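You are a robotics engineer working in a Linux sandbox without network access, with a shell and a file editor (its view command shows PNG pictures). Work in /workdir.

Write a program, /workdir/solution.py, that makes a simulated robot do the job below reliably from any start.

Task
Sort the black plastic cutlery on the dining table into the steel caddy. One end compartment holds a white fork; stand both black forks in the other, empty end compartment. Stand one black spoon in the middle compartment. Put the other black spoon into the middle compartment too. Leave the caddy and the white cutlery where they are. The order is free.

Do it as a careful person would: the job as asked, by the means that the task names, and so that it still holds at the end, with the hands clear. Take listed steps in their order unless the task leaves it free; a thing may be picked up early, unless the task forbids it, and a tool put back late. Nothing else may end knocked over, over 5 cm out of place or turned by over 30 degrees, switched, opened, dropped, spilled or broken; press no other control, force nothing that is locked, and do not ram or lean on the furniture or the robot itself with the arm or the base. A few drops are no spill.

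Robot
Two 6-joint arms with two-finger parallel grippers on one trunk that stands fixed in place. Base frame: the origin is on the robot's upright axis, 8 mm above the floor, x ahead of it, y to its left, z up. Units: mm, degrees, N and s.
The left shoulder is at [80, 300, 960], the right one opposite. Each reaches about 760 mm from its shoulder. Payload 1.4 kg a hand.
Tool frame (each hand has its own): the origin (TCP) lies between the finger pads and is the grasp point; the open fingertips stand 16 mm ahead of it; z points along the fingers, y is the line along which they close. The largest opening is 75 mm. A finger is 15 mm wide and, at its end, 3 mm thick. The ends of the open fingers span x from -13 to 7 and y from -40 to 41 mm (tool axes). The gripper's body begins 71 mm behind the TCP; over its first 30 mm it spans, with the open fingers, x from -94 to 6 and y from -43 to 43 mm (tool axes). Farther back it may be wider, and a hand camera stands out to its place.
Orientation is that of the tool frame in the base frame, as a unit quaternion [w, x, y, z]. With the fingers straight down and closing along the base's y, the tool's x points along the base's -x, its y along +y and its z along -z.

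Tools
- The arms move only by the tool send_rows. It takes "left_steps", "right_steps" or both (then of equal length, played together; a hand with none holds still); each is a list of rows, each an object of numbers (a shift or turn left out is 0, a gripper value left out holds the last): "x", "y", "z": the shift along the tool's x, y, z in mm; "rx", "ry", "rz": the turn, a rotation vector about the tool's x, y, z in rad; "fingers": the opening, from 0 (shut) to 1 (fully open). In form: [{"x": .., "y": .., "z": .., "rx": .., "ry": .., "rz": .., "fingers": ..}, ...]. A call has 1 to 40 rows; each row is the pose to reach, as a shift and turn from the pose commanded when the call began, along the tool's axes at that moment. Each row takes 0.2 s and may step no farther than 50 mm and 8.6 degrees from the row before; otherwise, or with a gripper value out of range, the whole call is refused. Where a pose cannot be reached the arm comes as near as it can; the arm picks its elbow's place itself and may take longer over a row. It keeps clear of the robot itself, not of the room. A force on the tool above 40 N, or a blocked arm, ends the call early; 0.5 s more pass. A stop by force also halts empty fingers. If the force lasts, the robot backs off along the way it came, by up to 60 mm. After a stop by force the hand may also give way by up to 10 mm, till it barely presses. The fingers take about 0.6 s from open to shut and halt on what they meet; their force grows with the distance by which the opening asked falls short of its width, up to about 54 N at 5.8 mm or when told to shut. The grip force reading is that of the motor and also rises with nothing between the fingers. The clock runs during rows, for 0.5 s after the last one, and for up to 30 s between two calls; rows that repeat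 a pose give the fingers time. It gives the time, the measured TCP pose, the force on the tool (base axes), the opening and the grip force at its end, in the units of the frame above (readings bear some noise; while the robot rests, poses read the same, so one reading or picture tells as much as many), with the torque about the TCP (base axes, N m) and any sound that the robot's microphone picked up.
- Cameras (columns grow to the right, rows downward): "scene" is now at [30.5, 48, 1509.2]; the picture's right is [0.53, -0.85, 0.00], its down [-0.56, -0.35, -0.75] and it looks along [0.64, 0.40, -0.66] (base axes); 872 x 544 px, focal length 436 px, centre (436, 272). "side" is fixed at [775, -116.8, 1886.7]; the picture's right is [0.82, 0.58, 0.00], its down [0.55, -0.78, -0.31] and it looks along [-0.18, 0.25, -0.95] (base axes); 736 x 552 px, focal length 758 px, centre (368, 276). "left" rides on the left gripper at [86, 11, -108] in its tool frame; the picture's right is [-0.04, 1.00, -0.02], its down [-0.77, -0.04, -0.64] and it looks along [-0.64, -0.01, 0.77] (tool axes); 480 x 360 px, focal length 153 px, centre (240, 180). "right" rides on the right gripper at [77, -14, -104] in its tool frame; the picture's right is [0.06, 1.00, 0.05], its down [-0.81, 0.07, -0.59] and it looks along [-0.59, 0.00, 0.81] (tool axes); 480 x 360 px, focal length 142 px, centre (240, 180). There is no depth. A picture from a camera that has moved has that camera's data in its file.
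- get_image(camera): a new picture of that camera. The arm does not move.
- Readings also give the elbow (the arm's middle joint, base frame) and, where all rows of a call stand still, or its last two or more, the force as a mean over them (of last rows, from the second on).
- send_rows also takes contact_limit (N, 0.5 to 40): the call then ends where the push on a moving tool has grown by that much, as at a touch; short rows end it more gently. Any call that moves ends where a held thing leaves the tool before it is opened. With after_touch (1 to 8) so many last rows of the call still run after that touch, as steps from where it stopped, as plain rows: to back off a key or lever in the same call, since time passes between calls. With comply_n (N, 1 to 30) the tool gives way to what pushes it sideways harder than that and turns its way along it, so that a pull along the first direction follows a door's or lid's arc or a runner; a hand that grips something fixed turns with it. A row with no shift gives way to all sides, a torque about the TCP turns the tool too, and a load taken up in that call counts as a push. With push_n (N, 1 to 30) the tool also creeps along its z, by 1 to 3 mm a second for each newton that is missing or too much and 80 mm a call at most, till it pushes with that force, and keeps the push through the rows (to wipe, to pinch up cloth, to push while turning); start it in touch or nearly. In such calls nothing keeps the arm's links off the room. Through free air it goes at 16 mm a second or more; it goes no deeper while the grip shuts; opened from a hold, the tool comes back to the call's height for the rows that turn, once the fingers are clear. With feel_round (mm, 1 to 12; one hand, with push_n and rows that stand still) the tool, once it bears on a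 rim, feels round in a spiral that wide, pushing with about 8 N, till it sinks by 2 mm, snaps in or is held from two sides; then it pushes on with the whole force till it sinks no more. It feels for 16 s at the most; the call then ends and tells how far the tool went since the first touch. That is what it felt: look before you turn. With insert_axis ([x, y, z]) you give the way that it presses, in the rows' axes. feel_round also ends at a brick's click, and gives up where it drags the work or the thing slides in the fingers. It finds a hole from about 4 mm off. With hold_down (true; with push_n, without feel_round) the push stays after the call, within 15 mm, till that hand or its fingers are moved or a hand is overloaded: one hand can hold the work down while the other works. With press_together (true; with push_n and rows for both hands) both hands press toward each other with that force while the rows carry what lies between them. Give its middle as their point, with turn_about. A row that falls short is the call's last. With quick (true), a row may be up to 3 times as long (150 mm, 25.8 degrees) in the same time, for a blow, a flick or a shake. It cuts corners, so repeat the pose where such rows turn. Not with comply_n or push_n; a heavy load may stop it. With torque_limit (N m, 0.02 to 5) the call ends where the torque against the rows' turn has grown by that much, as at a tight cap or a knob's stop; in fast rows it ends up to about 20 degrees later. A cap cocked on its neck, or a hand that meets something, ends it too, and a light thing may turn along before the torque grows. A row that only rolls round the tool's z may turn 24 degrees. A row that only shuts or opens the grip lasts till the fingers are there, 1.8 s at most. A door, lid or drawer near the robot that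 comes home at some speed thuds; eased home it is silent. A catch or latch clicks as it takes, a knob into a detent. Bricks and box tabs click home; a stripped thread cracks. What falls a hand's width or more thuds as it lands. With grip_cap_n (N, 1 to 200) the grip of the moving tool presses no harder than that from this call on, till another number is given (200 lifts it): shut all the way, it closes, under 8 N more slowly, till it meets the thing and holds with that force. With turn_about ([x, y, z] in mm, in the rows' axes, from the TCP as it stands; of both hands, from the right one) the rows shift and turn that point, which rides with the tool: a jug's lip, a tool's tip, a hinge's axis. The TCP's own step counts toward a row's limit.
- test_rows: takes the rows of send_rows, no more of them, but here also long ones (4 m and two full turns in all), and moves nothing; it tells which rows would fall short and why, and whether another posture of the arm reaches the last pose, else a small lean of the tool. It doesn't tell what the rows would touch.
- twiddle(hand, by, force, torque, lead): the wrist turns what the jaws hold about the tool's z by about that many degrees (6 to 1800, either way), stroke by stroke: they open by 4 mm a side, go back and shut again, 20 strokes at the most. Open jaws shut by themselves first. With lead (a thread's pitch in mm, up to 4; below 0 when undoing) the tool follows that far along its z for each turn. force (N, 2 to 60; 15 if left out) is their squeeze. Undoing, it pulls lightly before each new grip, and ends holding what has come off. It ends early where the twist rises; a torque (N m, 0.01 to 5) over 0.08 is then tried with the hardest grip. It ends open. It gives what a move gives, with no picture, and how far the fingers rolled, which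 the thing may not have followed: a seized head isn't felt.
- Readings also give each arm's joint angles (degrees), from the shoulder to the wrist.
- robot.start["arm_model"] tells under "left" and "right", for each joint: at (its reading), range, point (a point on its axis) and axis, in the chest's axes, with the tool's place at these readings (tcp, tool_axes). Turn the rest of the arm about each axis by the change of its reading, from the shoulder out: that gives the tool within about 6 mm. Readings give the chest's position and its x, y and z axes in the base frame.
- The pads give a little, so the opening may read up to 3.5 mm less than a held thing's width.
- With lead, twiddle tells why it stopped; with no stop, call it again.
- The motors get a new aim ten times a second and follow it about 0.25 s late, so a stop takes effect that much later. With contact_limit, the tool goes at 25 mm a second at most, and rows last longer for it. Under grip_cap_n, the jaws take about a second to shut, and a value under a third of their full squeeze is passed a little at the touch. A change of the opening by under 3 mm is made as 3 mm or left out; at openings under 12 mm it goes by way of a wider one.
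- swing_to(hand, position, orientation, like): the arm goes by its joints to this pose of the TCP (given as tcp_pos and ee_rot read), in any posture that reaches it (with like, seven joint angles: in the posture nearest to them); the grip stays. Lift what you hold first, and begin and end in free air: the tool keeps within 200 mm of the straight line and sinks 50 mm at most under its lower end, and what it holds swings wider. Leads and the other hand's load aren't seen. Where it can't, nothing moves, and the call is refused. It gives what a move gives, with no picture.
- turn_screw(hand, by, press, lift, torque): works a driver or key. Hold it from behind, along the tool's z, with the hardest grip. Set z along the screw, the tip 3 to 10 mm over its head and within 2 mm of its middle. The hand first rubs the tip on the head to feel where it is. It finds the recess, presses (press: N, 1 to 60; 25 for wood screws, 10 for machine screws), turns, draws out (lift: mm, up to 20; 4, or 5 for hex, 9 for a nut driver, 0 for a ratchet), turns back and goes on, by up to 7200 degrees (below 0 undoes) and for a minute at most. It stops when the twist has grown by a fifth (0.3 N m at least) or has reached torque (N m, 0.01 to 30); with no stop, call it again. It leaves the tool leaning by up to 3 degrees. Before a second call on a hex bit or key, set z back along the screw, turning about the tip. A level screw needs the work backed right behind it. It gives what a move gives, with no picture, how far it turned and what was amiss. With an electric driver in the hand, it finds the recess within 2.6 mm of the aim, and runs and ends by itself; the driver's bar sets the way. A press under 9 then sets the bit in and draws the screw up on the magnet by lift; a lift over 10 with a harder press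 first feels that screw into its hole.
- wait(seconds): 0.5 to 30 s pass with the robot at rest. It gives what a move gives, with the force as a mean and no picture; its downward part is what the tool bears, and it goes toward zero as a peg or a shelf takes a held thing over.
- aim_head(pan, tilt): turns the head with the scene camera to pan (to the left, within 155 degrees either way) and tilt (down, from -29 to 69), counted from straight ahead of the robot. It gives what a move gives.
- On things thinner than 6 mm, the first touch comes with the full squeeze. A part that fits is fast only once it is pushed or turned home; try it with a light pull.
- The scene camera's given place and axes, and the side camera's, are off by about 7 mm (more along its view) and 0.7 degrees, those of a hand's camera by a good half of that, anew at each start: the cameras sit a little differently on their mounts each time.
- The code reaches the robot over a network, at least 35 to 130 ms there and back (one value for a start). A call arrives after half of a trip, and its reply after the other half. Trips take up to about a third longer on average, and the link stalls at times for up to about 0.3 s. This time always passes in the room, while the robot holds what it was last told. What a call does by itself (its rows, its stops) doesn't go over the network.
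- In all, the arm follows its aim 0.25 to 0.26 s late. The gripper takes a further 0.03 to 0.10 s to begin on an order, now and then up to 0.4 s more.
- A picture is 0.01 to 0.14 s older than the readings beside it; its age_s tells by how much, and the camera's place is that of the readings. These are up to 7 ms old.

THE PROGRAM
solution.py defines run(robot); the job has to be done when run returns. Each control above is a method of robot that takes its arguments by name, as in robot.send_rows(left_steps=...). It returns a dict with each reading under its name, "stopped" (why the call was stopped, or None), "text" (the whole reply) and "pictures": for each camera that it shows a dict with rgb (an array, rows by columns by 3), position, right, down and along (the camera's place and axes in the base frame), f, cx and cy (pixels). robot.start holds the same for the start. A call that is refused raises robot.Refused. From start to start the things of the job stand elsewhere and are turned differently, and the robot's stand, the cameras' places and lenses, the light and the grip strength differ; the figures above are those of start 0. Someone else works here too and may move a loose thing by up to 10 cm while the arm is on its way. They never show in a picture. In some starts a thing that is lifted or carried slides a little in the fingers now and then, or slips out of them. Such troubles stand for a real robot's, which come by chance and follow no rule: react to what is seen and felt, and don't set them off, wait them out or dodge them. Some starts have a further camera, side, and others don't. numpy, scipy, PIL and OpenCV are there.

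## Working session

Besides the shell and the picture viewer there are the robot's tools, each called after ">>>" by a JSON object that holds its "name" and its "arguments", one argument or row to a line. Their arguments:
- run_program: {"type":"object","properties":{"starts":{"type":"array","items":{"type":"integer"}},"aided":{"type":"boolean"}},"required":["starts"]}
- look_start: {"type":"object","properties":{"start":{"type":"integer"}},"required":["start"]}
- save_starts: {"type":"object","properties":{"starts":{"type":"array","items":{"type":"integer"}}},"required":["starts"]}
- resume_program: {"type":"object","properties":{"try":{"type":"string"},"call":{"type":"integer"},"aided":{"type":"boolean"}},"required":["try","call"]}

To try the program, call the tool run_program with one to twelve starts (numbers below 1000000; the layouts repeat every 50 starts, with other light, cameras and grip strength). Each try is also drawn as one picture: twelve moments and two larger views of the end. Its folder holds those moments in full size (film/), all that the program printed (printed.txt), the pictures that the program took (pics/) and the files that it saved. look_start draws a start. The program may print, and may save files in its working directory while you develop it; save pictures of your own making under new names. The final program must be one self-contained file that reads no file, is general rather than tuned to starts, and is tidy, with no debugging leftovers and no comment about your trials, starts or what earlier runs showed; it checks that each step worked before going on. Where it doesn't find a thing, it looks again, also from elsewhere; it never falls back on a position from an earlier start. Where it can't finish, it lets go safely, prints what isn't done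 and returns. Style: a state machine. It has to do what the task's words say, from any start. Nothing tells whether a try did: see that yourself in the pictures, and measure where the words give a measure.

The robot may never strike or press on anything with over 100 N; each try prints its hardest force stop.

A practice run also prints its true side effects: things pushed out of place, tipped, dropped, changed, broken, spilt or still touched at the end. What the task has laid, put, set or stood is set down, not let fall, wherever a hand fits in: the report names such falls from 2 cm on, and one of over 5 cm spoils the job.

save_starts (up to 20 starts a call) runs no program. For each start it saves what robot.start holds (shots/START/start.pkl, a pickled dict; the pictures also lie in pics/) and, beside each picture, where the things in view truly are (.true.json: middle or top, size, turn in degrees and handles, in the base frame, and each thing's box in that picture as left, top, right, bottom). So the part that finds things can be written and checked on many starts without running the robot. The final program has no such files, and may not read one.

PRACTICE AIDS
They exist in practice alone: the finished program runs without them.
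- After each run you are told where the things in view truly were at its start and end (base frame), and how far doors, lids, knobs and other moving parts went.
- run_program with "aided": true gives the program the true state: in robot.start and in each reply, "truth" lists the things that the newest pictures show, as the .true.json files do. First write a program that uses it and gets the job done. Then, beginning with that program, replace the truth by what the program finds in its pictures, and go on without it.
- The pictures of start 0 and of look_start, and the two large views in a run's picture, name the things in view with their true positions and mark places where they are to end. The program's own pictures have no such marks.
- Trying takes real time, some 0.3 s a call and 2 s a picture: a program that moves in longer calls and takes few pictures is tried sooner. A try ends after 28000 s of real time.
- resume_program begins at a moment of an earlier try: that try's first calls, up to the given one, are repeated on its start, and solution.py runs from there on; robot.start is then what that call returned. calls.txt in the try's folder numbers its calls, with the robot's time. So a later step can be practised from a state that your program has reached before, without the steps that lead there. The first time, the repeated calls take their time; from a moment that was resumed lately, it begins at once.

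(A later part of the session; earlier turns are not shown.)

```bash
cd /workdir && cat parts/40_belief.py parts/50_arm.py
```

```text
# ---------------------------------------------------------------- estimation

class Belief:
    """One Gaussian estimate of everything that is uncertain, kept in named blocks.

    A model is a function without arguments that predicts a measurement from the belief.
    """

    def __init__(self):
        self.mean, self.covariance, self.blocks = np.zeros(0), np.zeros((0, 0)), {}
        self.random = np.random.default_rng(0)

    def __getitem__(self, name):
        return self.mean[self.blocks[name]]

    def reset(self, name, mean, spread):
        if name not in self.blocks:
            self.blocks[name] = len(self.mean) + np.arange(len(spread))
            self.mean, self.covariance = (np.pad(a, (0, len(spread))) for a in (self.mean, self.covariance))
        block = self.blocks[name]
        self.mean[block] = mean
        self.covariance[block] = self.covariance[:, block] = 0.0
        self.loosen(name, spread)

    def save(self):
        return self.mean.copy(), self.covariance.copy(), dict(self.blocks)

    def restore(self, saved):
        self.mean, self.covariance, self.blocks = saved

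    def add(self, name, step):
        self.mean[self.blocks[name]] += step

    def loosen(self, name, spread):
        self.covariance[self.blocks[name], self.blocks[name]] += np.square(spread)

    def fade(self, name, share, spread):
        """Keep only a share of what is known about a block whose mean is zero in the long run."""
        block = self.blocks[name]
        self.mean[block] *= share
        self.covariance[block] *= share
        self.covariance[:, block] *= share
        self.loosen(name, np.sqrt(1 - share ** 2) * np.asarray(spread))

    def predict(self, model, mean):
        kept, self.mean = self.mean, mean
        value, self.mean = model(), kept
        return value

    def slopes(self, model, mean):
        value = self.predict(model, mean)
        return np.stack([(self.predict(model, mean + step) - value) / 1e-4 for step in 1e-4 * np.eye(len(mean))], -1)

    def weigh(self, prior, slopes, error, noise):
        """The mean and covariance after a measurement, and how surprising it is."""
        weight = np.linalg.inv(slopes @ prior @ slopes.T + noise)
        gain = prior @ slopes.T @ weight
        step, rest = gain @ error, np.eye(len(self.mean)) - gain @ slopes
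        return self.mean + step, rest @ prior @ rest.T + gain @ noise @ gain.T, step @ slopes.T @ weight @ error

    def measure(self, model, value, spread):
        """Take in one number, unless it contradicts the belief."""
        mean, covariance, surprise = self.weigh(self.covariance, self.slopes(model, self.mean)[None],
                                                [value - model()], np.array([[spread ** 2]]))
        if surprise < 16:
            self.mean, self.covariance = mean, covariance

    def search(self, prior, view, pixels, normals, slopes):
        """The plausible mean that gives an outline the best contrast."""
        values, vectors = np.linalg.eigh(prior)
        root = vectors * np.sqrt(np.maximum(values, 0))
        ways = root @ np.linalg.svd(slopes.reshape(-1, len(root)) @ root, full_matrices=False)[2][:6].T
        best = np.zeros((1, 6))
        for count, spread in ((8000, 1.4), (3000, 0.4), (2000, 0.15), (1000, 0.05)):
            trials = np.vstack([best, self.random.choice(best, count) + self.random.normal(0, spread, (count, 6))])
            moved = pixels + np.moveaxis(slopes @ ways @ trials.T, -1, 0)
            score = 80 * view.contrast(moved, normals).clip(-0.1, 0.7).mean(1) - 0.5 * np.sum(trials ** 2, 1)
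            best = trials[np.argsort(-score)[:25]]
        return self.mean + ways @ best[0]

    def match(self, prior, view, model, normals):
        """The share of an outline that lies on edges of the picture, with the mean and covariance that follow."""
        mean = self.search(prior, view, model(), normals, self.slopes(model, self.mean))
        slopes = np.einsum("ni,nid->nd", normals, self.slopes(model, mean))
        shared = 0.3 ** 2 * normals @ normals.T + 0.4 ** 2  # errors that all edges of a picture have in common
        for reach in (4, 3, 2, 2):
            offsets, strengths = view.edges(self.predict(model, mean), normals, reach)
            trust = np.clip(strengths / 0.2, 1e-3, 1) ** 2 / (1 + (offsets / (0.4 * reach)) ** 2) ** 2
            mean, covariance, surprise = self.weigh(prior, slopes, offsets + slopes @ (mean - self.mean),
                                                    shared + np.diag(0.8 ** 2 / trust))
        share = np.mean((strengths > 0.1) * np.exp(-0.5 * offsets ** 2))
        self.last = (len(normals), share, surprise, offsets, strengths, self.predict(model, mean))  # DEV
        return share * (surprise < 30), mean, covariance

    def fit(self, view, model, normals, least):
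        """Take in an outline, whose pixels the model gives; returns the share of it that was found, or 0."""
        share, mean, covariance = self.match(self.covariance, view, model, normals)
        if share < 0.7:  # perhaps the belief is too sure of what this picture can tell
            first = self.last  # DEV
            bolder = self.match(4 * self.covariance - 3 * covariance, view, model, normals)
            self.last = (-self.last[0], *self.last[1:]) if bolder[0] > max(0.7, share + 0.15) else first  # DEV
            if bolder[0] > max(0.7, share + 0.15):
                share, mean, covariance = bolder
        if share < least:
            return 0.0
        self.mean, self.covariance = mean, covariance
        return share


# ---------------------------------------------------------------- arms

class Setback(Exception):
    """A step did not work out."""


class Arm(Kinematics):
    """Moves one arm. Its `reading` is the tool's pose by the motors, `tool()` the true pose."""
    PLAY = [1.2, 1.2, 1.2, 0.25, 0.25, 0.25]  # the error that changes with the posture
    ROW_KEYS = ("x", "y", "z", "rx", "ry", "rz")

    def __init__(self, robot, name, belief):
        super().__init__(robot.start["arm_model"][name], np.array(robot.start["chest position"]))
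        self.robot, self.name, self.belief = robot, name, belief
        for block, spread in (("joints", [1.5] * 6), ("base", [3, 3, 3, 0.4, 0.4, 0.4]), ("play", self.PLAY),
                              ("mount", [2.5, 2.5, 5, 0.3, 0.3, 0.3])):
            belief.reset((name, block), 0.0, spread)
        self.read(robot.start)
        self.command = self.reading
        self.camera = between(self.reading, View(name, robot.start["pictures"][name]).given)

    def read(self, reply):
        self.reading = shift(*reply[f"{self.name}_tcp_pos"])
        self.reading[:3, :3] = Rotation.from_quat(np.roll(reply[f"{self.name}_ee_rot"], -1)).as_matrix()
        self.angles = self.joints(reply[f"{self.name}_joint angles"])
        self.rest = between(self.forward(self.angles), self.reading)
        self.opening = reply[f"{self.name}_width"]

    def base(self):
        return shift(*self.root) @ from_six(self.belief[self.name, "base"]) @ shift(*-self.root)

    def tool_at(self, angles):
        return self.base() @ self.forward(angles + self.belief[self.name, "joints"])

    def angles_for(self, poses):
        return self.inverse(between(self.base(), poses)) - self.belief[self.name, "joints"]

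    def tool(self):
        return self.tool_at(self.angles) @ self.rest @ from_six(self.belief[self.name, "play"])

    def hand_parts(self, opening):
        """The gripper with its camera, in the tool frame."""
        x, y, z = self.camera[:3, 3]
        bracket = resample([(-15, 0, -120, 14), (x, y, z, 22)], 25.0)
        return [*Gripper.parts(opening), np.vstack([bracket, (x, y - 9, z, 22), (x, y + 9, z, 22)])]

    def parts(self):
        """The whole arm as it stands, with the hand's camera last."""
        joints = [np.r_[frame[:3, 3], radius] for frame, radius in zip(self.chain(self.angles), (60, 65, 50, 45))]
        links = [np.array(pair) for pair in zip(joints, joints[1:])]
        return links + [place(self.tool(), part) for part in self.hand_parts(self.opening)]

    def send(self, poses, opening=None, **options):
        """Command one pose after the other, in the motors' terms."""
        for first in range(0, len(poses), 40):
            rows, before = [], self.reading
            for pose in poses[first:first + 40]:
                step = to_six(between(self.command, pose))
                rows.append(dict(zip(self.ROW_KEYS, np.r_[step[:3], np.radians(step[3:])].tolist())))
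                if opening is not None:
                    rows[-1]["fingers"] = float(min(opening / Gripper.OPENING, 1.0))
            reply = self.robot.send_rows(**{f"{self.name}_steps": rows}, **options)
            self.read(reply)
            self.command = pose
            self.belief.fade((self.name, "play"), np.exp(-steps_apart(before, self.reading, 300, 60)), self.PLAY)
            if reply["stopped"] or steps_apart(self.command, self.reading, 50, 10) > 1:
                self.command = self.reading
                raise Setback(reply["stopped"] or f"the {self.name} arm did not arrive")

    def follow(self, path, opening=None):
        """Move along a dense list of joint angles."""
        poses = self.forward(path)
        run = np.cumsum([0.0] + [steps_apart(a, b, 32, 7) for a, b in zip(poses, poses[1:])])
        at = np.linspace(0, run[-1], int(run[-1]) + 2)[1:]
        self.send(self.forward(np.stack([np.interp(at, run, joint) for joint in path.T], -1)), opening)

    def glide(self, command, speed):
        step = to_six(between(self.command, command))
        count = int(max(norm(step[:3]) / (0.2 * speed), norm(step[3:]) / 5)) + 1
        self.send([self.command @ from_six(step * row / count) for row in range(1, count + 1)])

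    def move(self, goal, speed=100.0):
        """Move the true tool straight to the goal, allowing for how it now trails its command."""
        self.glide(self.reading @ between(self.tool(), goal) @ between(self.reading, self.command), speed)

    def settle(self, goal, tolerance):
        """Correct the command until the tool rests at the goal despite friction; the height matters less."""
        self.move(goal)
        for _ in range(4):
            level = shift(z=np.clip(self.tool()[2, 3] - goal[2, 3], -7, 7)) @ goal
            if steps_apart(self.tool(), level, tolerance, 1.2) < 1 or self.held_up():
                break
            self.move(level)

    def held_up(self):
        """Whether the tool stays farther above its command than friction accounts for."""
        return self.reading[2, 3] - self.command[2, 3] > 8 + 3 * self.give(self.angles)

    def ease(self):
        """Stop pressing on what is under the tool."""
        self.glide(shift(z=6) @ self.reading, 100.0)

    def set_opening(self, opening):
        self.send([self.command] * 2, opening)

    def pinch(self):
        """Shut gently, so that a light piece does not shoot away, and only then firmly."""
        for force in (7.0, 30.0):
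            self.send([self.command] * 2, 0.0, grip_cap_n=force)
```

```bash
cd /workdir && cat parts/60_world.py parts/70_planner.py
```

```text
# ---------------------------------------------------------------- the world

@dataclass(eq=False)
class Piece:
    shape: Cutlery = None


@dataclass
class Grip:
    """A way to hold a piece; `pose` is the tool's in the piece's frame."""
    arm: Arm
    piece: Piece
    pose: np.ndarray
    width: float


class World:
    """What is known about the table and the things on it, and how pictures add to that."""
    PLATFORM = (-70, -405, 0), (155, 405, 893)

    def __init__(self, robot):
        self.robot, self.belief = robot, Belief()
        self.belief.reset("table", [765.0, 1.0], [45.0, 0.07])  # any dining table's height; the things' scale
        self.belief.reset(("scene", "mount"), 0.0, [5, 5, 8, 0.5, 0.5, 0.5])
        self.arms = {name: Arm(robot, name, self.belief) for name in ("left", "right")}
        self.pieces, self.lying = [Piece() for _ in range(4)], []
        self.standing = {"fork": [], "spoon": []}  # the two sides of each one's head, in the caddy's frame
        self.held = None
        self.top = self.inland = self.bare = self.clutter = None

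    @property
    def table(self):
        return self.belief["table"][0]

    @property
    def scale(self):
        return self.belief["table"][1]

    def pose(self, thing):
        """The pose of "caddy", of "held" or of a lying piece."""
        if thing == "held":
            return self.held.arm.tool() @ self.in_hand()
        x, y, yaw = self.belief[thing]
        return shift(x, y, self.table) @ spin("z", yaw)

    def frame(self, thing):
        return self.pose(thing) @ enlarge(self.scale)

    def in_hand(self):
        """The held piece's pose in the tool frame."""
        return Gripper.PAD @ from_six(self.belief["held"]) @ np.linalg.inv(self.held.pose @ Gripper.PAD)

    def spine(self, piece):
        return place(self.pose(piece), piece.shape.spine * self.scale)

    def count(self, kind):
        """How many pieces of a kind are known, in the caddy and on the table."""
        return len(self.standing[kind]) + sum(piece.shape.kind == kind for piece in self.lying)

    def missing(self):
        return len(self.pieces) - sum(self.count(kind) for kind in self.standing)

    def take(self, grip):
        if self.missing() < 0:  # then the last one of this kind has not stayed in the caddy
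            del self.standing[grip.piece.shape.kind][-1:]
        self.lying.remove(grip.piece)
        self.held = grip
        self.belief.reset("held", 0.0, [3, 0.7, 2, 4, 3, 3])

    def in_caddy(self, points):
        """Points of the held piece in the caddy's frame."""
        return apply(between(self.frame("caddy"), self.frame("held")), points)

    def stand(self):
        """Note where the held piece stands in the caddy."""
        shape = self.held.piece.shape
        head = shape.side(shape.head + 8) * [[1, 0.8, 0], [1, -0.8, 0]] + [0, 0, shape.MID_HEIGHT]
        self.standing[shape.kind].append(self.in_caddy(head)[:, :2])

    def clearance(self, balls, but=None):
        """The least gap between each set of balls and anything that stands on or by the table."""
        points, scale = balls[..., :3], self.scale
        local = apply(np.linalg.inv(self.frame("caddy")), points)
        flat = local[..., :2]
        prisms = [(scale * Caddy.sideways(flat), Caddy.HEIGHT),
                  (scale * box_distance(flat, (Caddy.CELL - 15, -55), (Caddy.CELL + 15, 55)), 168.0),
                  (self.top.lookup(self.clutter, points).clip(-3), 30.0)]
        prisms += [(scale * (segment_distance(flat, *head) - 8), Caddy.FLOOR + 1.95 * shape.end)
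                   for shape in (FORK, SPOON) for head in self.standing[shape.kind]]
        for spine in (self.spine(piece) for piece in self.lying if piece != but):
            prisms += [(segment_distance(points[..., :2], a[:2], b[:2]) - a[3], 12.0)
                       for a, b in (spine[[0, -1]], spine[[-3, -4]])]
        gaps = [prism_distance(sideways, scale * (local[..., 2] - height)) for sideways, height in prisms]
        return (np.min(gaps + [box_distance(points, *self.PLATFORM)], 0) - balls[..., 3]).min(-1)

    def camera(self, view):
        arm = self.arms.get(view.name)
        return (arm.tool() @ arm.camera if arm else view.given) @ from_six(self.belief[view.name, "mount"])

    def look(self, camera):
        view = View(camera, self.robot.get_image(camera=camera)["pictures"][camera])
        view.pose = self.camera(view)
        return view

    def hidden(self, view, but=None):
        """Where in a picture the arms, the held piece and the caddy are in the way."""
        parts = [part for arm in self.arms.values() for part in arm.parts()[:-1 if arm.name == view.name else None]]
        if self.held and but != "held":
            parts.append(place(self.pose("held"), self.held.piece.shape.spine * self.scale))
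        if but != "caddy":
            parts.append(place(self.frame("caddy"), Caddy.part()))
        for head in itertools.chain(*self.standing.values()):
            parts.append(place(self.frame("caddy"), np.array([(*side, z, 5) for side in head for z in (128, 160)])))
        return view.mask(parts)

    def fit(self, view, frame, outline, hidden, least=0.55):
        """How well the picture shows the outline near where it is expected; None if that is out of sight."""
        points = apply(frame(), outline.points)
        outline = outline[(view.sample(view.project(points)[None], hidden, 1.0)[0] == 0) & (view.depth(points) > 25)]
        if len(outline.points) < max(16, 0.25 * len(points)):
            return None
        found = self.belief.fit(view, lambda: view.project(apply(frame(), outline.points), self.camera(view)),
                                view.normals(outline, frame()), least)
        view.pose = self.camera(view)
        return found

    def see(self, view, thing):
        if thing == "caddy":
            outline = Caddy.outline(between(self.frame(thing), view.pose)[:3, 3])
        else:
            outline = (self.held.piece if thing == "held" else thing).shape.outline
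        least = 0.42 if thing in self.pieces else 0.55  # a lying piece's shadow may hide one side of it
        return self.fit(view, lambda: self.frame(thing), outline, self.hidden(view, but=thing), least)

    def see_fingers(self, view):
        arm = self.arms[view.name]
        return self.fit(view, arm.tool, Gripper.outline(arm.opening), view.mask([]))

    def see_held(self, view):
        """Follow the held piece, which may have slid a little or much in the fingers."""
        for slide in ([1.5, 0.2, 1, 1, 2, 1], [6, 0.5, 4, 5, 12, 4]):
            self.belief.loosen("held", slide)
            if self.see(view, "held"):
                return True
        return False

    def identify(self, view, piece, shapes):
        """Give a piece on the table the shape that fits best; returns how well it does."""
        before, trials = self.belief.save(), []
        for piece.shape in shapes:
            self.belief.restore(before)
            view.pose = self.camera(view)
            share = self.see(view, piece) or 0.0
            others = self.count(piece.shape.kind) - (piece in self.lying)
            expected = 0.05 * (others < 2) + 0.06 * (piece.shape in FACE_UP)
            trials.append((share + expected, share, piece.shape, self.belief.save()))
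        _, share, piece.shape, after = max(trials, key=lambda trial: trial[0])
        self.belief.restore(after)
        view.pose = self.camera(view)
        return share

    def locate_caddy(self, view):
        """Find the caddy where it was, or else anywhere."""
        before, known = self.belief.save(), "caddy" in self.belief.blocks
        if known and self.see(view, "caddy"):
            return True
        found = find_caddy(view, self.table, self.hidden(view, but="caddy"))
        if found is None:
            return False
        turned = known and abs(wrap(found[2] - self.belief["caddy"][2])) > 90
        self.anchor(view, "caddy", found, Caddy.HEIGHT)
        if not self.see(view, "caddy"):
            self.belief.restore(before)
            return False
        if turned or not (known or self.white_end_ahead(view)):
            self.belief.add("caddy", [0, 0, 180])
        return True

    def white_end_ahead(self, view):
        """Whether the brightest thing in the caddy's black opening is in the end that its x points to."""
        x, y = combinations(np.arange(36, 82, 1.5), np.arange(-38, 39, 1.5))
        opening = np.c_[x, y, 0 * x + Caddy.HEIGHT]
        opening = opening[Caddy.sideways(opening) < -6]
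        pixels = view.project(apply(self.frame("caddy"), [opening, opening * [-1, 1, 1]]))
        ahead, behind = np.percentile(view.sample(pixels, view.gray, 0.0), 98, axis=1)
        self.ends = ahead, behind  # DEV
        return ahead > behind

    def anchor(self, view, thing, found, height):
        """Enter a thing found at x, y and yaw, tied to the ray on which its point at this height appears."""
        self.belief.reset(thing, found, [100, 100, 4])

        def pixel():
            return view.project(apply(self.frame(thing), [[0, 0, height]]), self.camera(view))[0]

        for axis, value in enumerate(pixel()):
            self.belief.measure(lambda: pixel()[axis], value, 3.0)

    def locate_pieces(self, view):
        """Add the black pieces that the picture shows on the table to the known ones."""
        top = TopView(view, self.belief["caddy"], self.table + Cutlery.MID_HEIGHT, self.hidden(view))
        self.scores = []  # DEV
        for found, score in find_pieces(top, self.scale):
            piece = next((piece for piece in self.pieces if piece not in self.lying), None)
            known = any(norm(self.belief[other][:2] - found[:2]) < 15 for other in self.lying)
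            if not piece or known or min(norm(arm.root[:2] - found[:2]) for arm in self.arms.values()) > 880:
                continue
            before = self.belief.save()
            self.anchor(view, piece, found, Cutlery.MID_HEIGHT)
            share = self.identify(view, piece, SHAPES)
            if score + share > 1.65:
                self.lying.append(piece)
            else:
                self.belief.restore(before)
            self.scores.append((SHAPES.index(piece.shape), round(float(score), 2), round(float(share), 2)))  # DEV
        return top

    def map_table(self, top):
        known = np.zeros(top.seen.shape, bool)
        for ball in (ball for piece in self.lying for ball in self.spine(piece)):
            known |= norm(top.points[..., :2] - ball[:2]) < ball[3] + 22
        self.top, (self.inland, self.bare, self.clutter) = top, top.free_space(known)


# ---------------------------------------------------------------- planning

def shortfall(value, wanted):
    """A cost that is 0 from the wanted value on, and 10 at zero."""
    return 10.0 * np.maximum(1.0 - value / wanted, 0.0) ** 2


class Planner:
    """Chooses poses and paths that an arm can reach and that keep clear of everything."""
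    SPARE = 18.0  # how much wider than a piece the fingers open to take it
    RELEASE = 10.0  # and to let it go
    HOVER = 18.0

    def __init__(self, world):
        self.world = world
        self.failed = []  # shapes and grips that have come to nothing since the last success
        self.blocked = []  # places in the caddy's frame where the held piece would not go down

    def load(self, arm, opening=None):
        """The hand and what it holds, as balls in the tool frame."""
        world, parts = self.world, arm.hand_parts(arm.opening if opening is None else opening)
        if world.held and world.held.arm is arm:
            parts.append(place(world.in_hand(), world.held.piece.shape.spine * world.scale))
        return np.vstack(parts)

    def strain(self, arm, poses, balls, gap, but=None):
        """The cost of each run of tool poses: it grows near joint limits and obstacles."""
        slack = arm.slack(arm.angles_for(poses)).min(-1)
        cost, reached = np.full(slack.shape, np.inf), slack > 1.0
        if reached.any():
            clearance = self.world.clearance(place(poses[reached], balls), but).min(-1)
            cost[reached] = shortfall(slack[reached], 12.0) + shortfall(clearance, gap)
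        return cost

    def route(self, arm, goal):
        """Joint angles on the way to the goal's, with the shoulder raised as far as needed."""
        share, lifts = np.linspace(0, 1, 41)[:, None], np.array([0, 3, 6, 10, 15, 22, 30, 40])
        paths = arm.angles + share * (goal - arm.angles) + np.zeros((len(lifts), 1, 1))
        paths[..., 1] -= lifts[:, None] * np.sin(np.pi * share.T) ** 0.7
        paths[..., 1] = np.maximum(paths[..., 1], min(arm.angles[1], goal[1], -25.0))
        balls = place(arm.tool_at(paths), self.load(arm))
        gap = np.minimum(self.world.clearance(balls), (balls[..., 2] - balls[..., 3]).min(-1) - self.world.table)
        return paths[np.argmin(shortfall(gap, 45.0).sum(1) + 0.2 * lifts)]

    def lifted(self, arm, pose, height):
        """A pose that high over this one, drawn back or tipped outward where the joints need it."""
        back, tip = combinations([0, 0.25, 0.5, 0.8], [0, 0.1, 0.2, 0.3])
        radial = shift(*pose[:3, 3]) @ spin("z", bearing(pose[:3, 3] - arm.root))
        poses = radial @ shift(-back * height, 0, height) @ spin("y", -tip * height) @ between(radial, pose)
        return poses[np.argmin(self.strain(arm, poses[:, None], self.load(arm), 25.0) + 2 * back + 5 * tip)]

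    def lookout(self, arm, target, steepness):
        """Joint angles at which the hand's camera sees the target beside the fingers, about that steeply."""
        pitch, turn, aside, distance = combinations(np.arange(20, 101, 10), [-20, 0, 20], [-0.5, 0.5],
                                                    [260, 310, 370, 440, 520, 620, 750, 900])
        heading = bearing(target - arm.root) + turn - np.degrees(aside)
        offset = arm.camera[:3, 3] + distance[:, None] * unit(np.c_[0 * aside - 0.25, aside, 0 * aside + 1])
        poses = shift(*target) @ spin("z", heading) @ spin("y", 90 + pitch) @ shift(*-offset.T)
        cost = (3 * self.strain(arm, poses[:, None], self.load(arm), 70.0) + 0.03 * distance + 0.02 * np.abs(turn)
                + 0.15 * np.abs(pitch - steepness) + 5 * shortfall(poses[:, 2, 3] - self.world.table - 130, 70.0))
        cost += 2 * shortfall(norm(poses[:, :3, 3] - arm.tool()[:3, 3]), 150.0)  # a new view tells more
        if self.world.held:  # stay over the table
            cost += shortfall(self.world.top.lookup(self.world.inland, (poses @ self.world.in_hand())[:, :3, 3]), 120.0)
        return arm.angles_for(poses[np.argmin(cost)])

    def grips(self, shape, x, turn, tilt, roll):
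        """Tool poses in a piece's frame with the fingertips on the table, and what they cost."""
        _, half_width, height = shape.side(x) * self.world.scale
        turn, tilt, roll = combinations(turn, tilt, roll)
        poses = (shift(x * self.world.scale) @ spin("x", roll) @ spin("z", turn) @ spin("y", 180 + tilt)
                 @ np.linalg.inv(Gripper.PAD))
        poses[:, 2, 3] -= apply(poses, Gripper.tips(2 * half_width))[..., 2].min(1)
        skew = 2 * half_width * np.sin(np.radians(np.abs(roll))) / height
        return poses[skew < 0.8], 2 * half_width, (8 * skew + 0.1 * np.abs(roll))[skew < 0.8], tilt[skew < 0.8]

    def grasp_strain(self, arm, piece, poses, width):
        """The cost of going down to each of these tool poses, where only the fingertips may near the table."""
        hand = np.vstack(arm.hand_parts(width + self.SPARE))
        upper = place(poses, hand[hand[:, 2] < -30])
        return (self.strain(arm, np.stack([poses, shift(z=self.HOVER) @ poses], -3), hand, 12.0, but=piece)
                + 5 * shortfall((upper[..., 2] - upper[..., 3]).min(-1) - self.world.table, 14.0))

    def seats(self, shape, heading, side):
        """Poses in the caddy's frame, at scale 1, of a piece that stands in a near corner of its compartment.

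        They are given for the tip of the handle. Its weight just tips the piece toward the hand, against the wall;
        with more lean it would slide on the smooth floor. The cost prefers free corners, met squarely.
        """
        middle, others = Caddy.MIDDLE[shape.kind], self.world.standing[shape.kind]
        lean = 3.8 + np.degrees((shape.tip[2] - shape.MID_HEIGHT) / shape.end)
        poses = shift(middle, 0, Caddy.FLOOR) @ spin("z", heading) @ spin("x", -3 * side) @ spin("y", -90 - lean)
        edges = shape.side(np.array([Caddy.DIVIDER, Caddy.HEIGHT]) - Caddy.FLOOR - shape.end - 2)
        touching = apply(poses, np.vstack([edges, edges * [1, -1, 1]]) - shape.tip)
        shifts = combinations(np.arange(-20, 21, 1.0), np.arange(-28, 29, 1.0), [0]).T
        fits = Caddy.room(touching[:, None] + shifts[:, None], middle).min(-1) > 0.5
        corner = spin("z", heading + 135 * side)[:, :3, 0]
        poses[:, :3, 3] += shifts[np.argmax(np.where(fits, corner @ shifts.T, -np.inf), 1)]
        cost = 12 * np.sin(np.radians(2 * heading)) ** 2
        for head in others:
            cost += 5 * shortfall(norm(poses[:, :2, 3] - head.mean(0)), 40.0)
        for point in self.blocked:
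            cost += 3 * shortfall(norm(poses[:, :2, 3] - point), 25.0)
        return poses, cost

    def standing(self, arm, shape, grip, width):
        """The best way down into the caddy with this grip: its cost and its tool poses."""
        world, scale = self.world, self.world.scale
        hand = np.vstack(arm.hand_parts(width + self.RELEASE))
        away = bearing((Caddy.MIDDLE[shape.kind], 0) - between(world.frame("caddy"), shift(*arm.root))[:2, 3])
        side, turn = combinations([1, -1], np.arange(-70, 71, 10))
        seats, cost = self.seats(shape, round(away, -1) + turn, side)
        cost += 0.03 * np.abs(turn)
        depth, slants = Caddy.HEIGHT - Caddy.FLOOR, np.array([0, 7, 14])
        rise = np.array([depth + 45, depth + 12, depth - 22, depth - 55, 28, 10, 1])
        inward = 0.7 * np.outer(Caddy.MIDDLE[shape.kind] - seats[:, 0, 3], np.interp(rise, [28, depth - 22], [0, 1]))
        pieces = shift(inward[:, None], 0, rise) @ seats[:, None, None]
        pieces = pieces @ spin("y", -np.outer(slants, rise) / depth) @ shift(*-shape.tip)
        pieces, cost = pieces.reshape(-1, len(rise), 4, 4), np.add.outer(cost, 0.1 * slants).ravel()
        room = Caddy.room(apply(pieces, shape.outline.points), Caddy.MIDDLE[shape.kind]).min((1, 2))
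        tools = enlarge(scale) @ pieces @ enlarge(1 / scale) @ grip
        balls = place(tools[:, -1], hand) / scale
        lowest = np.where(Caddy.sideways(balls) < 5, balls[..., 2] - balls[..., 3], np.inf).min(1)
        short = np.maximum(Caddy.HEIGHT + 3 - lowest, 0)  # where the hand would meet the rim first
        tools = world.pose("caddy") @ shift(z=np.maximum(rise[-1] + short[:, None] - rise, 0)) @ tools
        cost += self.strain(arm, tools, hand, 10.0) + shortfall(room + 6, 6.0) + 0.6 * short
        return cost.min(), tools[np.argmin(cost)]

    def head_grips(self, arm, shape):
        """Grips by which a piece can be stood in the caddy."""
        poses, width, cost, tilt = self.grips(shape, shape.head, [0], [4, 10, 15, 20], [-14, -9, -4, 0, 4, 9, 14])
        for angle in np.unique(tilt):
            level = poses[tilt == angle][np.argmin(cost[tilt == angle])]
            cost[tilt == angle] += self.standing(arm, shape, level, width)[0] + 0.1 * (20 - angle)
        return poses[np.isfinite(cost)], width, cost[np.isfinite(cost)]

    def spots(self, piece):
        """Poses in which a piece could lie on bare table within reach."""
        world = self.world
        centres = world.top.points[::13, ::13][world.bare[::13, ::13] > 25]
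        centres = centres[np.min([norm((centres - arm.root)[:, :2]) for arm in world.arms.values()], 0) < 640]
        poses = (shift(*centres[:, :2].T, world.table)[:, None] @ spin("z", np.arange(0, 360, 15))).reshape(-1, 4, 4)
        spines = place(poses, piece.shape.spine * world.scale)
        gap = np.minimum((world.top.lookup(world.bare, spines) - spines[..., 3]).min(-1),
                         world.clearance(spines, but=piece))
        return poses[gap > 15], shortfall(gap[gap > 15], 60.0)

    def resting_place(self, grip):
        """The nearest good pose in which to lay down what the hand holds."""
        spots, cost = self.spots(grip.piece)
        cost += self.grasp_strain(grip.arm, grip.piece, spots @ grip.pose, grip.width)
        cost += 0.02 * norm(spots[:, :3, 3] - grip.arm.tool()[:3, 3])
        return spots[np.argmin(cost)] if np.isfinite(cost).any() else self.world.pose(grip.piece)

    def direct(self, piece, finals):
        """Options to take a piece by its head as it lies, each as (cost, grip, None)."""
        for arm, (poses, width, cost) in finals.items():
            cost = cost + self.grasp_strain(arm, piece, self.world.pose(piece) @ poses, width)
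            yield from ((c, Grip(arm, piece, pose, width), None) for c, pose in zip(cost, poses))

    def detours(self, piece, finals):
        """Options to lay a piece where it is easier to take, each as (cost, grip, new pose)."""
        spots, crowding = self.spots(piece)
        values = [np.full(len(spots), np.inf)]
        for arm, (poses, width, cost) in finals.items():
            for k in np.argsort(cost)[:8]:
                slack = arm.slack(arm.angles_for(shift(z=self.HOVER) @ spots @ poses[k]))
                away = np.abs(norm(spots[:, :2, 3] - arm.root[:2]) - 430)
                values.append(cost[k] + np.where(slack > 4, shortfall(slack, 25.0), 40 + 0.1 * away))
        values = np.min(values, 0) + crowding + 0.01 * norm(spots[:, :2, 3] - self.world.belief[piece][:2])
        for arm, x in itertools.product(self.world.arms.values(), (5.0, -30.0, piece.shape.head)):
            poses, width, cost, tilt = self.grips(piece.shape, x, [0, 180], [-45, -35, -22, -10, 0, 10, 20, 28],
                                                  [-25, -18, -10, 0, 10, 18, 25])
            cost += 0.15 * np.abs(tilt) + 0.08 * abs(x)
            cost += self.grasp_strain(arm, piece, self.world.pose(piece) @ poses, width)
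            for k in (k for k in np.argsort(cost)[:8] if np.isfinite(cost[k])):
                slack = arm.slack(arm.angles_for(shift(z=self.HOVER) @ spots @ poses[k]))
                best = np.argsort(values + np.where(slack > 2, shortfall(slack, 12.0), np.inf))[:12]
                total = cost[k] + values[best] + self.grasp_strain(arm, piece, spots[best] @ poses[k], width)
                yield from ((c, Grip(arm, piece, poses[k], width), spot) for c, spot in zip(total, spots[best]))

    def rakes(self, piece):
        """Options to draw a far piece nearer with the shut fingers behind it, each as (cost, grip, new pose)."""
        world, lies = self.world, self.world.pose(piece)
        arm = min(world.arms.values(), key=lambda arm: norm(lies[:3, 3] - arm.root))
        if norm(lies[:2, 3] - arm.root[:2]) < 600:
            return
        behind = np.sign((lies[:3, 3] - arm.root) @ lies[:3, 1])
        turn, tilt, roll = combinations(np.add.outer([0, 180], [-30, -15, 0, 15, 30]).ravel(),
                                        [-30, -15, 0, 15, 25], behind * np.arange(0, 57, 8))
        poses = (shift(8, behind * (14 + 0.15 * np.abs(roll))) @ spin("x", roll) @ spin("z", turn)
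                 @ spin("y", 180 + tilt) @ shift(4, 0, -16))
        poses[:, 2, 3] -= apply(poses, Gripper.tips(0.0))[..., 2].min(1)
        strain = (self.grasp_strain(arm, piece, lies @ poses, 0.0) + 20 * (1 + poses[:, 2, 2])
                  + 10 * np.abs(poses[:, 0, 1]))
        grip = Grip(arm, piece, poses[np.argmin(strain)], 0.0)
        aside, length = combinations([-30, -15, 0, 15, 30], [40, 70, 100, 130, 160])
        ways = -behind * length[:, None] * (lies @ spin("z", aside))[:, :2, 1]
        paths = shift(*np.multiply.outer(ways.T, [0.25, 0.5, 0.75, 1.0])) @ lies
        spines = place(paths, piece.shape.spine * world.scale)
        cost = (strain.min() + self.grasp_strain(arm, piece, paths @ grip.pose, 0.0).max(1) + 0.1 * np.abs(aside)
                + shortfall(world.clearance(spines, but=piece), 20.0).mean(1)
                + shortfall(world.top.lookup(world.inland, spines[:, -1]).min(1), 50.0) ** 2
                + 0.1 * np.abs(norm(paths[:, -1, :2, 3] - arm.root[:2]) - 520))
        yield from ((c, grip, path[-1]) for c, path in zip(cost, paths))

    def distrust(self, grip):
        return 4.0 * sum(other.arm is grip.arm and shape is grip.piece.shape
                         and steps_apart(other.pose, grip.pose, 20, 20) < 1 for shape, other in self.failed) ** 2

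    def choose(self, shape):
        """The cheapest next move for the pieces of one shape, as (cost, grip, new pose or None)."""
        pieces = [piece for piece in self.world.lying if piece.shape is shape]
        finals = {arm: self.head_grips(arm, shape) for arm in self.world.arms.values()}
        ideal = min(np.min(cost, initial=np.inf) for _, _, cost in finals.values())
        best = np.inf, None, None
        for least, toll, options in ((0, 0, (self.direct(piece, finals) for piece in pieces)),
                                     (ideal + 12, 12, (self.detours(piece, finals) for piece in pieces)),
                                     (ideal + 25, ideal + 25, (self.rakes(piece) for piece in pieces))):
            for cost, grip, spot in itertools.chain(*options) if best[0] > least else ():
                if cost + toll + self.distrust(grip) < best[0]:
                    best = cost + toll + self.distrust(grip), grip, spot
        return best
```

```bash
cd /workdir && cat parts/80_sorter.py parts/99_dev.py
```

```text
# ---------------------------------------------------------------- the state machine

class Sorter:
    """Each state does one step, checks it and returns the next state; a Setback leads to `recover`."""
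    PARK = np.array([0.0, -22.0, 72.0, 0.0, 0.0, 0.0])  # hands up, out of the head camera's way
    MOST_GRASPS, MOST_SETBACKS = 24, 16

    def __init__(self, robot):
        self.robot, self.world = robot, World(robot)
        self.planner = Planner(self.world)
        self.head = np.array(robot.start["head pan, tilt"])
        self.calibrated = set()
        self.grip = self.spot = self.descent = None
        self.setbacks = []
        self.grasps = self.misses = self.unfound = 0

    @property
    def arm(self):
        return self.grip.arm

    @property
    def kind(self):
        return self.grip.piece.shape.kind

    def run(self):
        state = self.raise_arms
        while state:
            try:
                state = self.step(state)  # DEV
                continue  # DEV
                state = state()
            except (Setback, self.robot.Refused) as trouble:
                print(f"{state.__name__}: {trouble}")
                self.setbacks.append(str(trouble))
                state = self.recover if len(self.setbacks) < self.MOST_SETBACKS + 8 else self.report

    def raise_arms(self):
        for arm in self.world.arms.values():
            raised = arm.angles.copy()
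            raised[1] = max(raised[1] - 25, self.PARK[1])
            arm.follow(np.vstack([np.linspace(arm.angles, raised, 10), np.linspace(raised, self.PARK, 30)]))
        return self.survey

    def survey(self):
        world = self.world
        world.lying, world.top = [], None
        for view in self.viewpoints():
            if world.top is None and not world.locate_caddy(view):
                continue
            top = world.locate_pieces(view)
            world.map_table(world.top or top)
            if world.missing() <= (self.unfound if world.lying else 0):
                break
        self.unfound = max(world.missing(), 0)
        return self.choose if world.lying else self.report

    def choose(self):
        """Pick the next move; the farther compartment is filled first, while the way to it is open."""
        if self.grasps >= self.MOST_GRASPS or len(self.setbacks) >= self.MOST_SETBACKS:
            return self.report
        shapes = [shape for shape in SHAPES if any(piece.shape is shape for piece in self.world.lying)]
        shapes.sort(key=lambda shape: -norm((self.world.frame("caddy") @ shift(Caddy.MIDDLE[shape.kind]))[:2, 3]))
        for limit, shape in itertools.product((80.0, 250.0, np.inf), shapes):
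            cost, grip, self.spot = self.planner.choose(shape)
            if cost < limit:
                self.grip = grip
                self.cost = cost  # DEV
                return self.approach if self.arm in self.calibrated else self.calibrate
        return self.report

    def calibrate(self):
        """Learn the arm's errors and the table's height from two more views of the caddy."""
        for steepness in (70, 40):
            self.look_at_caddy(steepness)
        self.calibrated.add(self.arm)
        return self.choose

    def approach(self):
        """Go down over the piece in three stages, finding it anew at each."""
        world, arm, piece = self.world, self.arm, self.grip.piece
        planned = piece.shape
        self.grasps += 1
        self.planner.failed.append((planned, self.grip))  # until it has worked
        for height in (110, 45):
            above = self.planner.lifted(arm, world.pose(piece) @ self.grip.pose, height)
            self.travel(arm, arm.angles_for(above), self.grip.width + Planner.SPARE + 0.2 * (height - 45))
            self.look_at_piece(FACE_UP if planned in FACE_UP else FACE_DOWN)
            if piece.shape is not planned:
                return self.choose
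        arm.settle(shift(z=Planner.HOVER) @ world.pose(piece) @ self.grip.pose, 3.0)
        self.look_at_piece([planned])
        return self.grasp if self.grip.width else self.rake

    def rake(self):
        arm, lies = self.arm, self.world.pose(self.grip.piece)
        arm.set_opening(0.0)
        self.touch_down(lies @ self.grip.pose, 13.0)
        arm.move(shift(*(self.spot - lies)[:2, 3]) @ arm.tool(), speed=40.0)
        return self.retire

    def grasp(self):
        world, arm, grip = self.world, self.arm, self.grip
        if self.touch_down(world.pose(grip.piece) @ grip.pose, 13.0):
            world.belief.measure(lambda: apply(arm.tool(), Gripper.tips(arm.opening))[:, 2].min() - world.table, 0, 1.2)
        arm.pinch()
        world.take(grip)
        self.misses = 0
        return self.lift

    def lift(self):
        self.feel_piece()
        self.planner.failed.clear()
        self.withdraw(self.arm)
        self.check_held(self.world.look(self.arm.name))
        return self.carry if self.spot is None else self.lay_down

    def lay_down(self):
        world, arm = self.world, self.arm
        goal = shift(z=world.table - self.spot[2, 3]) @ self.spot @ self.grip.pose
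        self.travel(arm, arm.angles_for(self.planner.lifted(arm, goal, 50)))
        self.feel_piece()
        arm.settle(shift(z=Planner.HOVER) @ goal, 4.0)
        self.touch_down(goal, 20.0)
        self.let_go()
        return self.retire

    def carry(self):
        self.check_held(self.look_at_caddy(45))
        self.plan_descent()
        self.travel(self.arm, self.arm.angles_for(self.descent[0]))
        return self.aim

    def aim(self):
        self.feel_piece()
        view = self.world.look("scene")
        if self.world.see(view, "caddy") == 0:
            raise Setback("the caddy is not where it was")
        self.world.see_held(self.world.look(self.arm.name))
        self.world.see(view, "held")
        self.plan_descent()
        self.arm.move(self.descent[0])
        self.arm.settle(self.descent[1], 3.0)
        return self.lower

    def lower(self):
        arm, seat = self.arm, self.descent[-1]
        for goal in (*self.descent[2:], seat, seat):
            if arm.held_up() or arm.tool()[2, 3] < seat[2, 3] + 1.5:
                break
            arm.move(goal, speed=40.0)
            self.feel_piece()
        if arm.tool()[2, 3] > seat[2, 3] + 14:
            self.planner.blocked.append(self.world.in_caddy([self.grip.piece.shape.tip])[0, :2])
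            raise Setback(f"the {self.kind} does not go down")
        return self.release

    def release(self):
        along = self.world.pose("held")[:3, 0]
        self.world.stand()
        self.planner.blocked.clear()
        self.let_go()
        self.arm.move(shift(*35 * along) @ self.arm.tool(), speed=40.0)
        self.arm.move(shift(z=15) @ self.arm.tool() @ shift(z=-30), speed=50.0)
        self.world.look(self.arm.name)  # DEV
        return self.retire

    def retire(self):
        for arm in self.world.arms.values():
            if not self.parked(arm):
                self.withdraw(arm)
                self.travel(arm, self.PARK)
        return self.survey

    def recover(self):
        world = self.world
        if world.top is None:
            return self.raise_arms
        if world.held and (self.arm.opening < 1.5 or "left the tool" in self.setbacks[-1]):
            below = world.in_caddy(self.grip.piece.shape.spine[:7, :3]) * [1, 1, 0]
            if Caddy.room(below, Caddy.MIDDLE[self.kind]).min() > 0:  # it has slid into its compartment
                world.stand()
            self.let_go()
        if not world.held:
            return self.retire
        self.misses += 1
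        if self.arm.tool()[2, 3] < world.table + 35 or self.misses > 5:
            self.let_go()
            return self.retire
        self.pull_out()
        if self.spot is None and self.misses < 3 and len(self.setbacks) < self.MOST_SETBACKS:
            return self.carry
        self.spot = self.planner.resting_place(self.grip)
        return self.lay_down

    def report(self):
        for kind, heads in self.world.standing.items():
            left = max(self.world.count(kind), 2) - len(heads)
            if left:
                print(f"Not done: {left} black {kind}(s) not put into the caddy.")

    # -- steps that several states share

    def viewpoints(self):
        """Pictures of the table: first from the head, then from other directions and from the hands."""
        yield self.world.look("scene")
        for turn in ((20, 0), (-20, 0), (0, -12), (0, 12), (0, 0)):
            pan, tilt = np.clip(self.head + turn, (-150, -25), (150, 68)).tolist()
            self.robot.aim_head(pan=pan, tilt=tilt)
            self.world.belief.loosen(("scene", "mount"), [1, 1, 1, 0.2, 0.2, 0.2])
            yield self.world.look("scene")
        if self.world.top is None:
            return
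        for arm, aside in itertools.product(self.world.arms.values(), (120, -120)):
            target = (self.world.pose("caddy") @ shift(y=aside))[:3, 3]
            self.travel(arm, self.planner.lookout(arm, target, 80))
            view = self.world.look(arm.name)
            self.world.see(view, "caddy")
            yield view

    def parked(self, arm):
        return np.abs(arm.angles - self.PARK).max() < 8

    def travel(self, arm, angles, opening=None):
        """Swing one arm to these joint angles, with the other one out of the way."""
        if arm.slack(angles) < -5:
            raise Setback("that is out of reach")
        for other in self.world.arms.values():
            if other is not arm and not self.parked(other):
                other.follow(self.planner.route(other, self.PARK))
        arm.follow(self.planner.route(arm, angles), opening)

    def withdraw(self, arm):
        arm.ease()
        for height, speed in ((25, 50.0), (45, 80.0)):
            arm.move(self.planner.lifted(arm, arm.tool(), height), speed)

    def pull_out(self):
        """If the held piece is in the caddy, take it back up the way it came."""
        for goal in [] if self.descent is None else self.descent[::-1]:
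            offset = goal[:3, 3] - self.arm.tool()[:3, 3]
            if offset[2] > 0 and norm(offset[:2]) < 40:
                self.arm.move(goal, speed=50.0)

    def touch_down(self, goal, window):
        """Lower the tool until it stalls within the window above the goal; False if it meets nothing."""
        arm, step = self.arm, 3.5
        patience, heights = int(np.clip(round(arm.give(arm.angles)), 2, 3)), []
        for _ in range(24):
            heights.append(arm.tool()[2, 3] - goal[2, 3])
            if heights[-1] < -6:
                return False
            if len(heights) > patience and heights[-1 - patience] - heights[-1] < 0.25 * patience * step:
                if heights[-1] < window:
                    return True
                if arm.held_up():
                    break
            arm.move(shift(z=heights[-1] - step) @ goal)
        raise Setback("something is in the way of the fingers")

    def let_go(self):
        self.arm.set_opening(max(self.arm.opening, self.grip.width) + Planner.RELEASE)
        self.world.held = self.descent = None

    def look_at_caddy(self, steepness):
        """A picture in which the hand's camera sees the caddy; tries other places if the first one fails."""
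        world, arm = self.world, self.arm
        for angle in (steepness, 55, 80):
            self.travel(arm, self.planner.lookout(arm, (world.frame("caddy") @ shift(z=75))[:3, 3], angle))
            view = world.look(arm.name)
            if not world.held:
                world.see_fingers(view)
            if world.locate_caddy(view):
                for piece in world.lying:
                    world.see(view, piece)
                return view
        raise Setback("the hand does not see the caddy")

    def look_at_piece(self, shapes):
        view = self.world.look(self.arm.name)
        self.world.see_fingers(view)
        self.world.belief.loosen(self.grip.piece, [1.0, 1.0, 0.5])
        if not self.world.identify(view, self.grip.piece, shapes):
            raise Setback("the piece is not where it was")

    def feel_piece(self):
        if self.arm.opening < 1.5 or (self.spot is None and self.arm.opening < 0.5 * self.grip.width):
            raise Setback(f"the fingers have no hold of the {self.kind}")

    def check_held(self, view):
        self.feel_piece()
        if self.spot is None and not self.world.see_held(view):
            raise Setback(f"the {self.kind} does not sit right in the fingers")

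    def plan_descent(self):
        grip = np.linalg.inv(self.world.in_hand())
        cost, self.descent = self.planner.standing(self.arm, self.grip.piece.shape, grip, self.arm.opening)
        self.cost = cost  # DEV
        if cost > 80:
            raise Setback("the caddy cannot be reached with this grip")


def run(robot):
    Sorter(robot).run()


# ================================================================ development only
import os, pickle, time
np.set_printoptions(precision=1, suppress=True, linewidth=220)
_log = open("log.txt", "w"); os.makedirs("fit", exist_ok=True)
_S = dict(n=0, truth=None, t=0, img=None, view=None)
import builtins
def dprint(*a): builtins.print(*a, file=_log, flush=True)
def print(*a): dprint("!!", *a)
def _step(self, state):
    _S["sorter"] = self; t0 = time.process_time()
    dprint(f"== {state.__name__} t={_S['t']}")
    nxt = state(); w = self.world
    if state.__name__ == "survey" and w.top is not None:
        dprint("  table", round(w.table, 1), round(w.scale, 3), "caddy", w.belief["caddy"], [(SHAPES.index(p.shape), w.belief[p].round()) for p in w.lying],
               w.scores)
        C = np.linalg.inv(w.pose("caddy"))
        dprint("  IN", [(t["name"][8], apply(C, [t["centre"]])[0].round(), t["tilt"], round(t["foot_top_z"][1] - t["foot_top_z"][0] - t["size"][0])) for t in _S["truth"] or [] if "plastic" in t["name"] and t["centre"][2] > w.table + 35])
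        g = (np.clip(w.top.gray / np.percentile(w.top.gray, 99), 0, 1) * 255).astype(np.uint8); im = np.dstack([g] * 3)
        im[w.bare > 25, 0] //= 2; im[w.clutter < 0, 1] //= 3; im[~w.top.seen] //= 2
        cv2.imwrite(f"fit/{_S['n']:03d}_top.jpg", im[::-1])
    if state.__name__ == "choose" and self.grip:
        g = self.grip; pad = g.pose @ Gripper.PAD
        dprint(f"  cost {self.cost:.1f}", g.arm.name, g.piece.shape.kind + "v" * (g.piece.shape in FACE_DOWN), w.belief[g.piece], "pad", pad[:3, 3], "z", 100 * pad[:3, 2], "x", round(pad[0, 0]),
               "spot", None if self.spot is None else (self.spot[:2, 3], round(bearing(self.spot[:, 0]))), "q", g.arm.angles_for(w.pose(g.piece) @ g.pose),
               f"cpu {time.process_time() - t0:.1f}")
    if state.__name__ in ("carry", "aim") and self.descent is not None:
        dprint(f"  cost {self.cost:.1f} seat", 100 * between(w.pose("caddy"), self.descent[-1] @ w.in_hand())[:2, 0], "head", round(bearing(between(w.pose("caddy"), self.descent[-1])[:, 2])), "q", self.arm.angles_for(self.descent[0]), self.arm.angles_for(self.descent[-1]))
    return nxt
Sorter.step = _step
_send = Arm.send
def send(self, poses, opening=None, **kw):
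    try: _send(self, poses, opening, **kw)
    finally:
        w = _S["sorter"].world; lag = to_six(self.reading @ np.linalg.inv(self.command)); x = ""
        if w.held and "caddy" in w.belief.blocks:
            x = "tip", apply(between(w.pose("caddy"), w.frame("held")), [w.held.piece.shape.tip])[0]
        dprint(f"    {_S['calls']} {self.name[0]} n{len(poses)} tool", self.tool()[:3, 3] - [0, 0, w.table], "lag", self.reading[:3, 3] - self.command[:3, 3],
               round(float(norm(lag[3:])), 1), "w", self.opening, *x, _S.pop("sound", ""))
Arm.send = send
_look = World.look
def look(self, camera):
    v = _look(self, camera); _S["n"] = v.n = _S["calls"]; v.truth = _S["truth"]
    pickle.dump(dict(pic=_S["pic"], truth=v.truth, mean=self.belief.mean, cov=self.belief.covariance, blocks={(f"Piece({self.pieces.index(k)})" if k in self.pieces else str(k)): b for k, b in self.belief.blocks.items()},
                     pose=v.pose, standing=self.standing, read=_S.get("read")), open(f"fit/{v.n:03d}_{camera}.pkl", "wb"))
    g = np.clip(v.rgb / np.percentile(v.rgb, 98), 0, 1) ** .7
    v.img = cv2.resize((g[..., ::-1] * 255).astype(np.uint8), None, fx=2, fy=2, interpolation=cv2.INTER_CUBIC)
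    cv2.imwrite(f"fit/{v.n:03d}_{camera}.jpg", v.img)
    return v
World.look = look
def _note(self, view, label, r, extra=()):
    if r is None: return dprint(f"      {view.n} {view.name} {label}: out of sight")
    n, share, sur, off, st, px = self.belief.last
    for p, o, s in zip(px, off, st):
        if np.all(np.abs(p) < 5000):
            cv2.circle(view.img, tuple(int(x) for x in np.round(2 * p + .5)), 1, ((0, 255, 0) if r else (255, 200, 0)) if s > .1 and abs(o) < 1.4 else (0, 0, 255), -1)
    cv2.imwrite(f"fit/{view.n:03d}_{view.name}.jpg", view.img)
    dprint(f"      {view.n} {view.name} {label}: {'ok' if r else 'FAIL'} n{n} {share:.2f} sur {sur:.0f}", *extra)
_see = World.see
def see(self, view, thing):
    r = _see(self, view, thing); x = [self.belief[thing]]
    if thing != "held": x += [f"z {self.table:.1f} s {self.scale:.3f}"]
    if view.truth:
        P = self.frame(thing); c = apply(P, [[0, 0, 61 if thing == "caddy" else 6]])[0]
        T = [t for t in view.truth if "centre" in t and (thing != "caddy" or "caddy" in t["name"])]
        t = min(T, key=lambda t: norm(c - t["centre"]), default=None)
        if t: x += ["ERR", c - t["centre"], round(wrap(bearing(P[:, 0]) - t["yaw"]), 1), round(np.degrees(np.arccos(P[2, 2] / self.scale * .9999999)) - t["tilt"], 1)]
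    _note(self, view, thing if isinstance(thing, str) else thing.shape.kind + "v" * (thing.shape in FACE_DOWN) + str(self.pieces.index(thing)), r, x)
    return r
World.see = see
_seef = World.see_fingers
def see_fingers(self, view):
    r = _seef(self, view); _note(self, view, "fingers", r, [self.belief[view.name, "mount"]]); return r
World.see_fingers = see_fingers
_lpieces = World.locate_pieces
def locate_pieces(self, view):
    for k, v in globals().pop('PRESET', {}).items(): self.standing[k] = [np.array(h) for h in v]
    return _lpieces(self, view)
World.locate_pieces = locate_pieces
class _Robot:
    def __init__(self, r): self.r = r; self.start = r.start; self.Refused = r.Refused; _S["calls"] = 0
    def __getattr__(self, name):
        def call(**kw):
            _S["calls"] += 1; rep = getattr(self.r, name)(**kw)
            _S["t"] = rep.get("time_s", _S["t"]); _S["truth"] = rep.get("truth")
            if name == "get_image": _S["pic"] = {k: v for k, v in rep["pictures"][kw["camera"]].items() if k != "rgb"}
            else: _S["read"] = {k: v for k, v in rep.items() if k not in ("pictures", "truth")}
            odd = {k: v for k, v in rep.items() if (k not in self.start and "allow" not in k and "mean" not in k) or (k == "stopped" and v)}
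            if odd and name == "send_rows": _S["sound"] = odd
            return rep
        return call
def run(robot):
    for h in ("left", "right"):
        if h not in robot.start["pictures"]: robot.start["pictures"][h] = robot.get_image(camera=h)["pictures"][h]
    for k, v in globals().get("EXTRA", {}).items(): robot.start.setdefault(k, v)
    pickle.dump({k: v for k, v in robot.start.items()}, open("start.pkl", "wb"))
    s = Sorter(_Robot(robot))
    try: s.run()
    finally: dprint("END cpu", round(time.process_time()), "grasps", s.grasps, "setbacks", len(s.setbacks))
```

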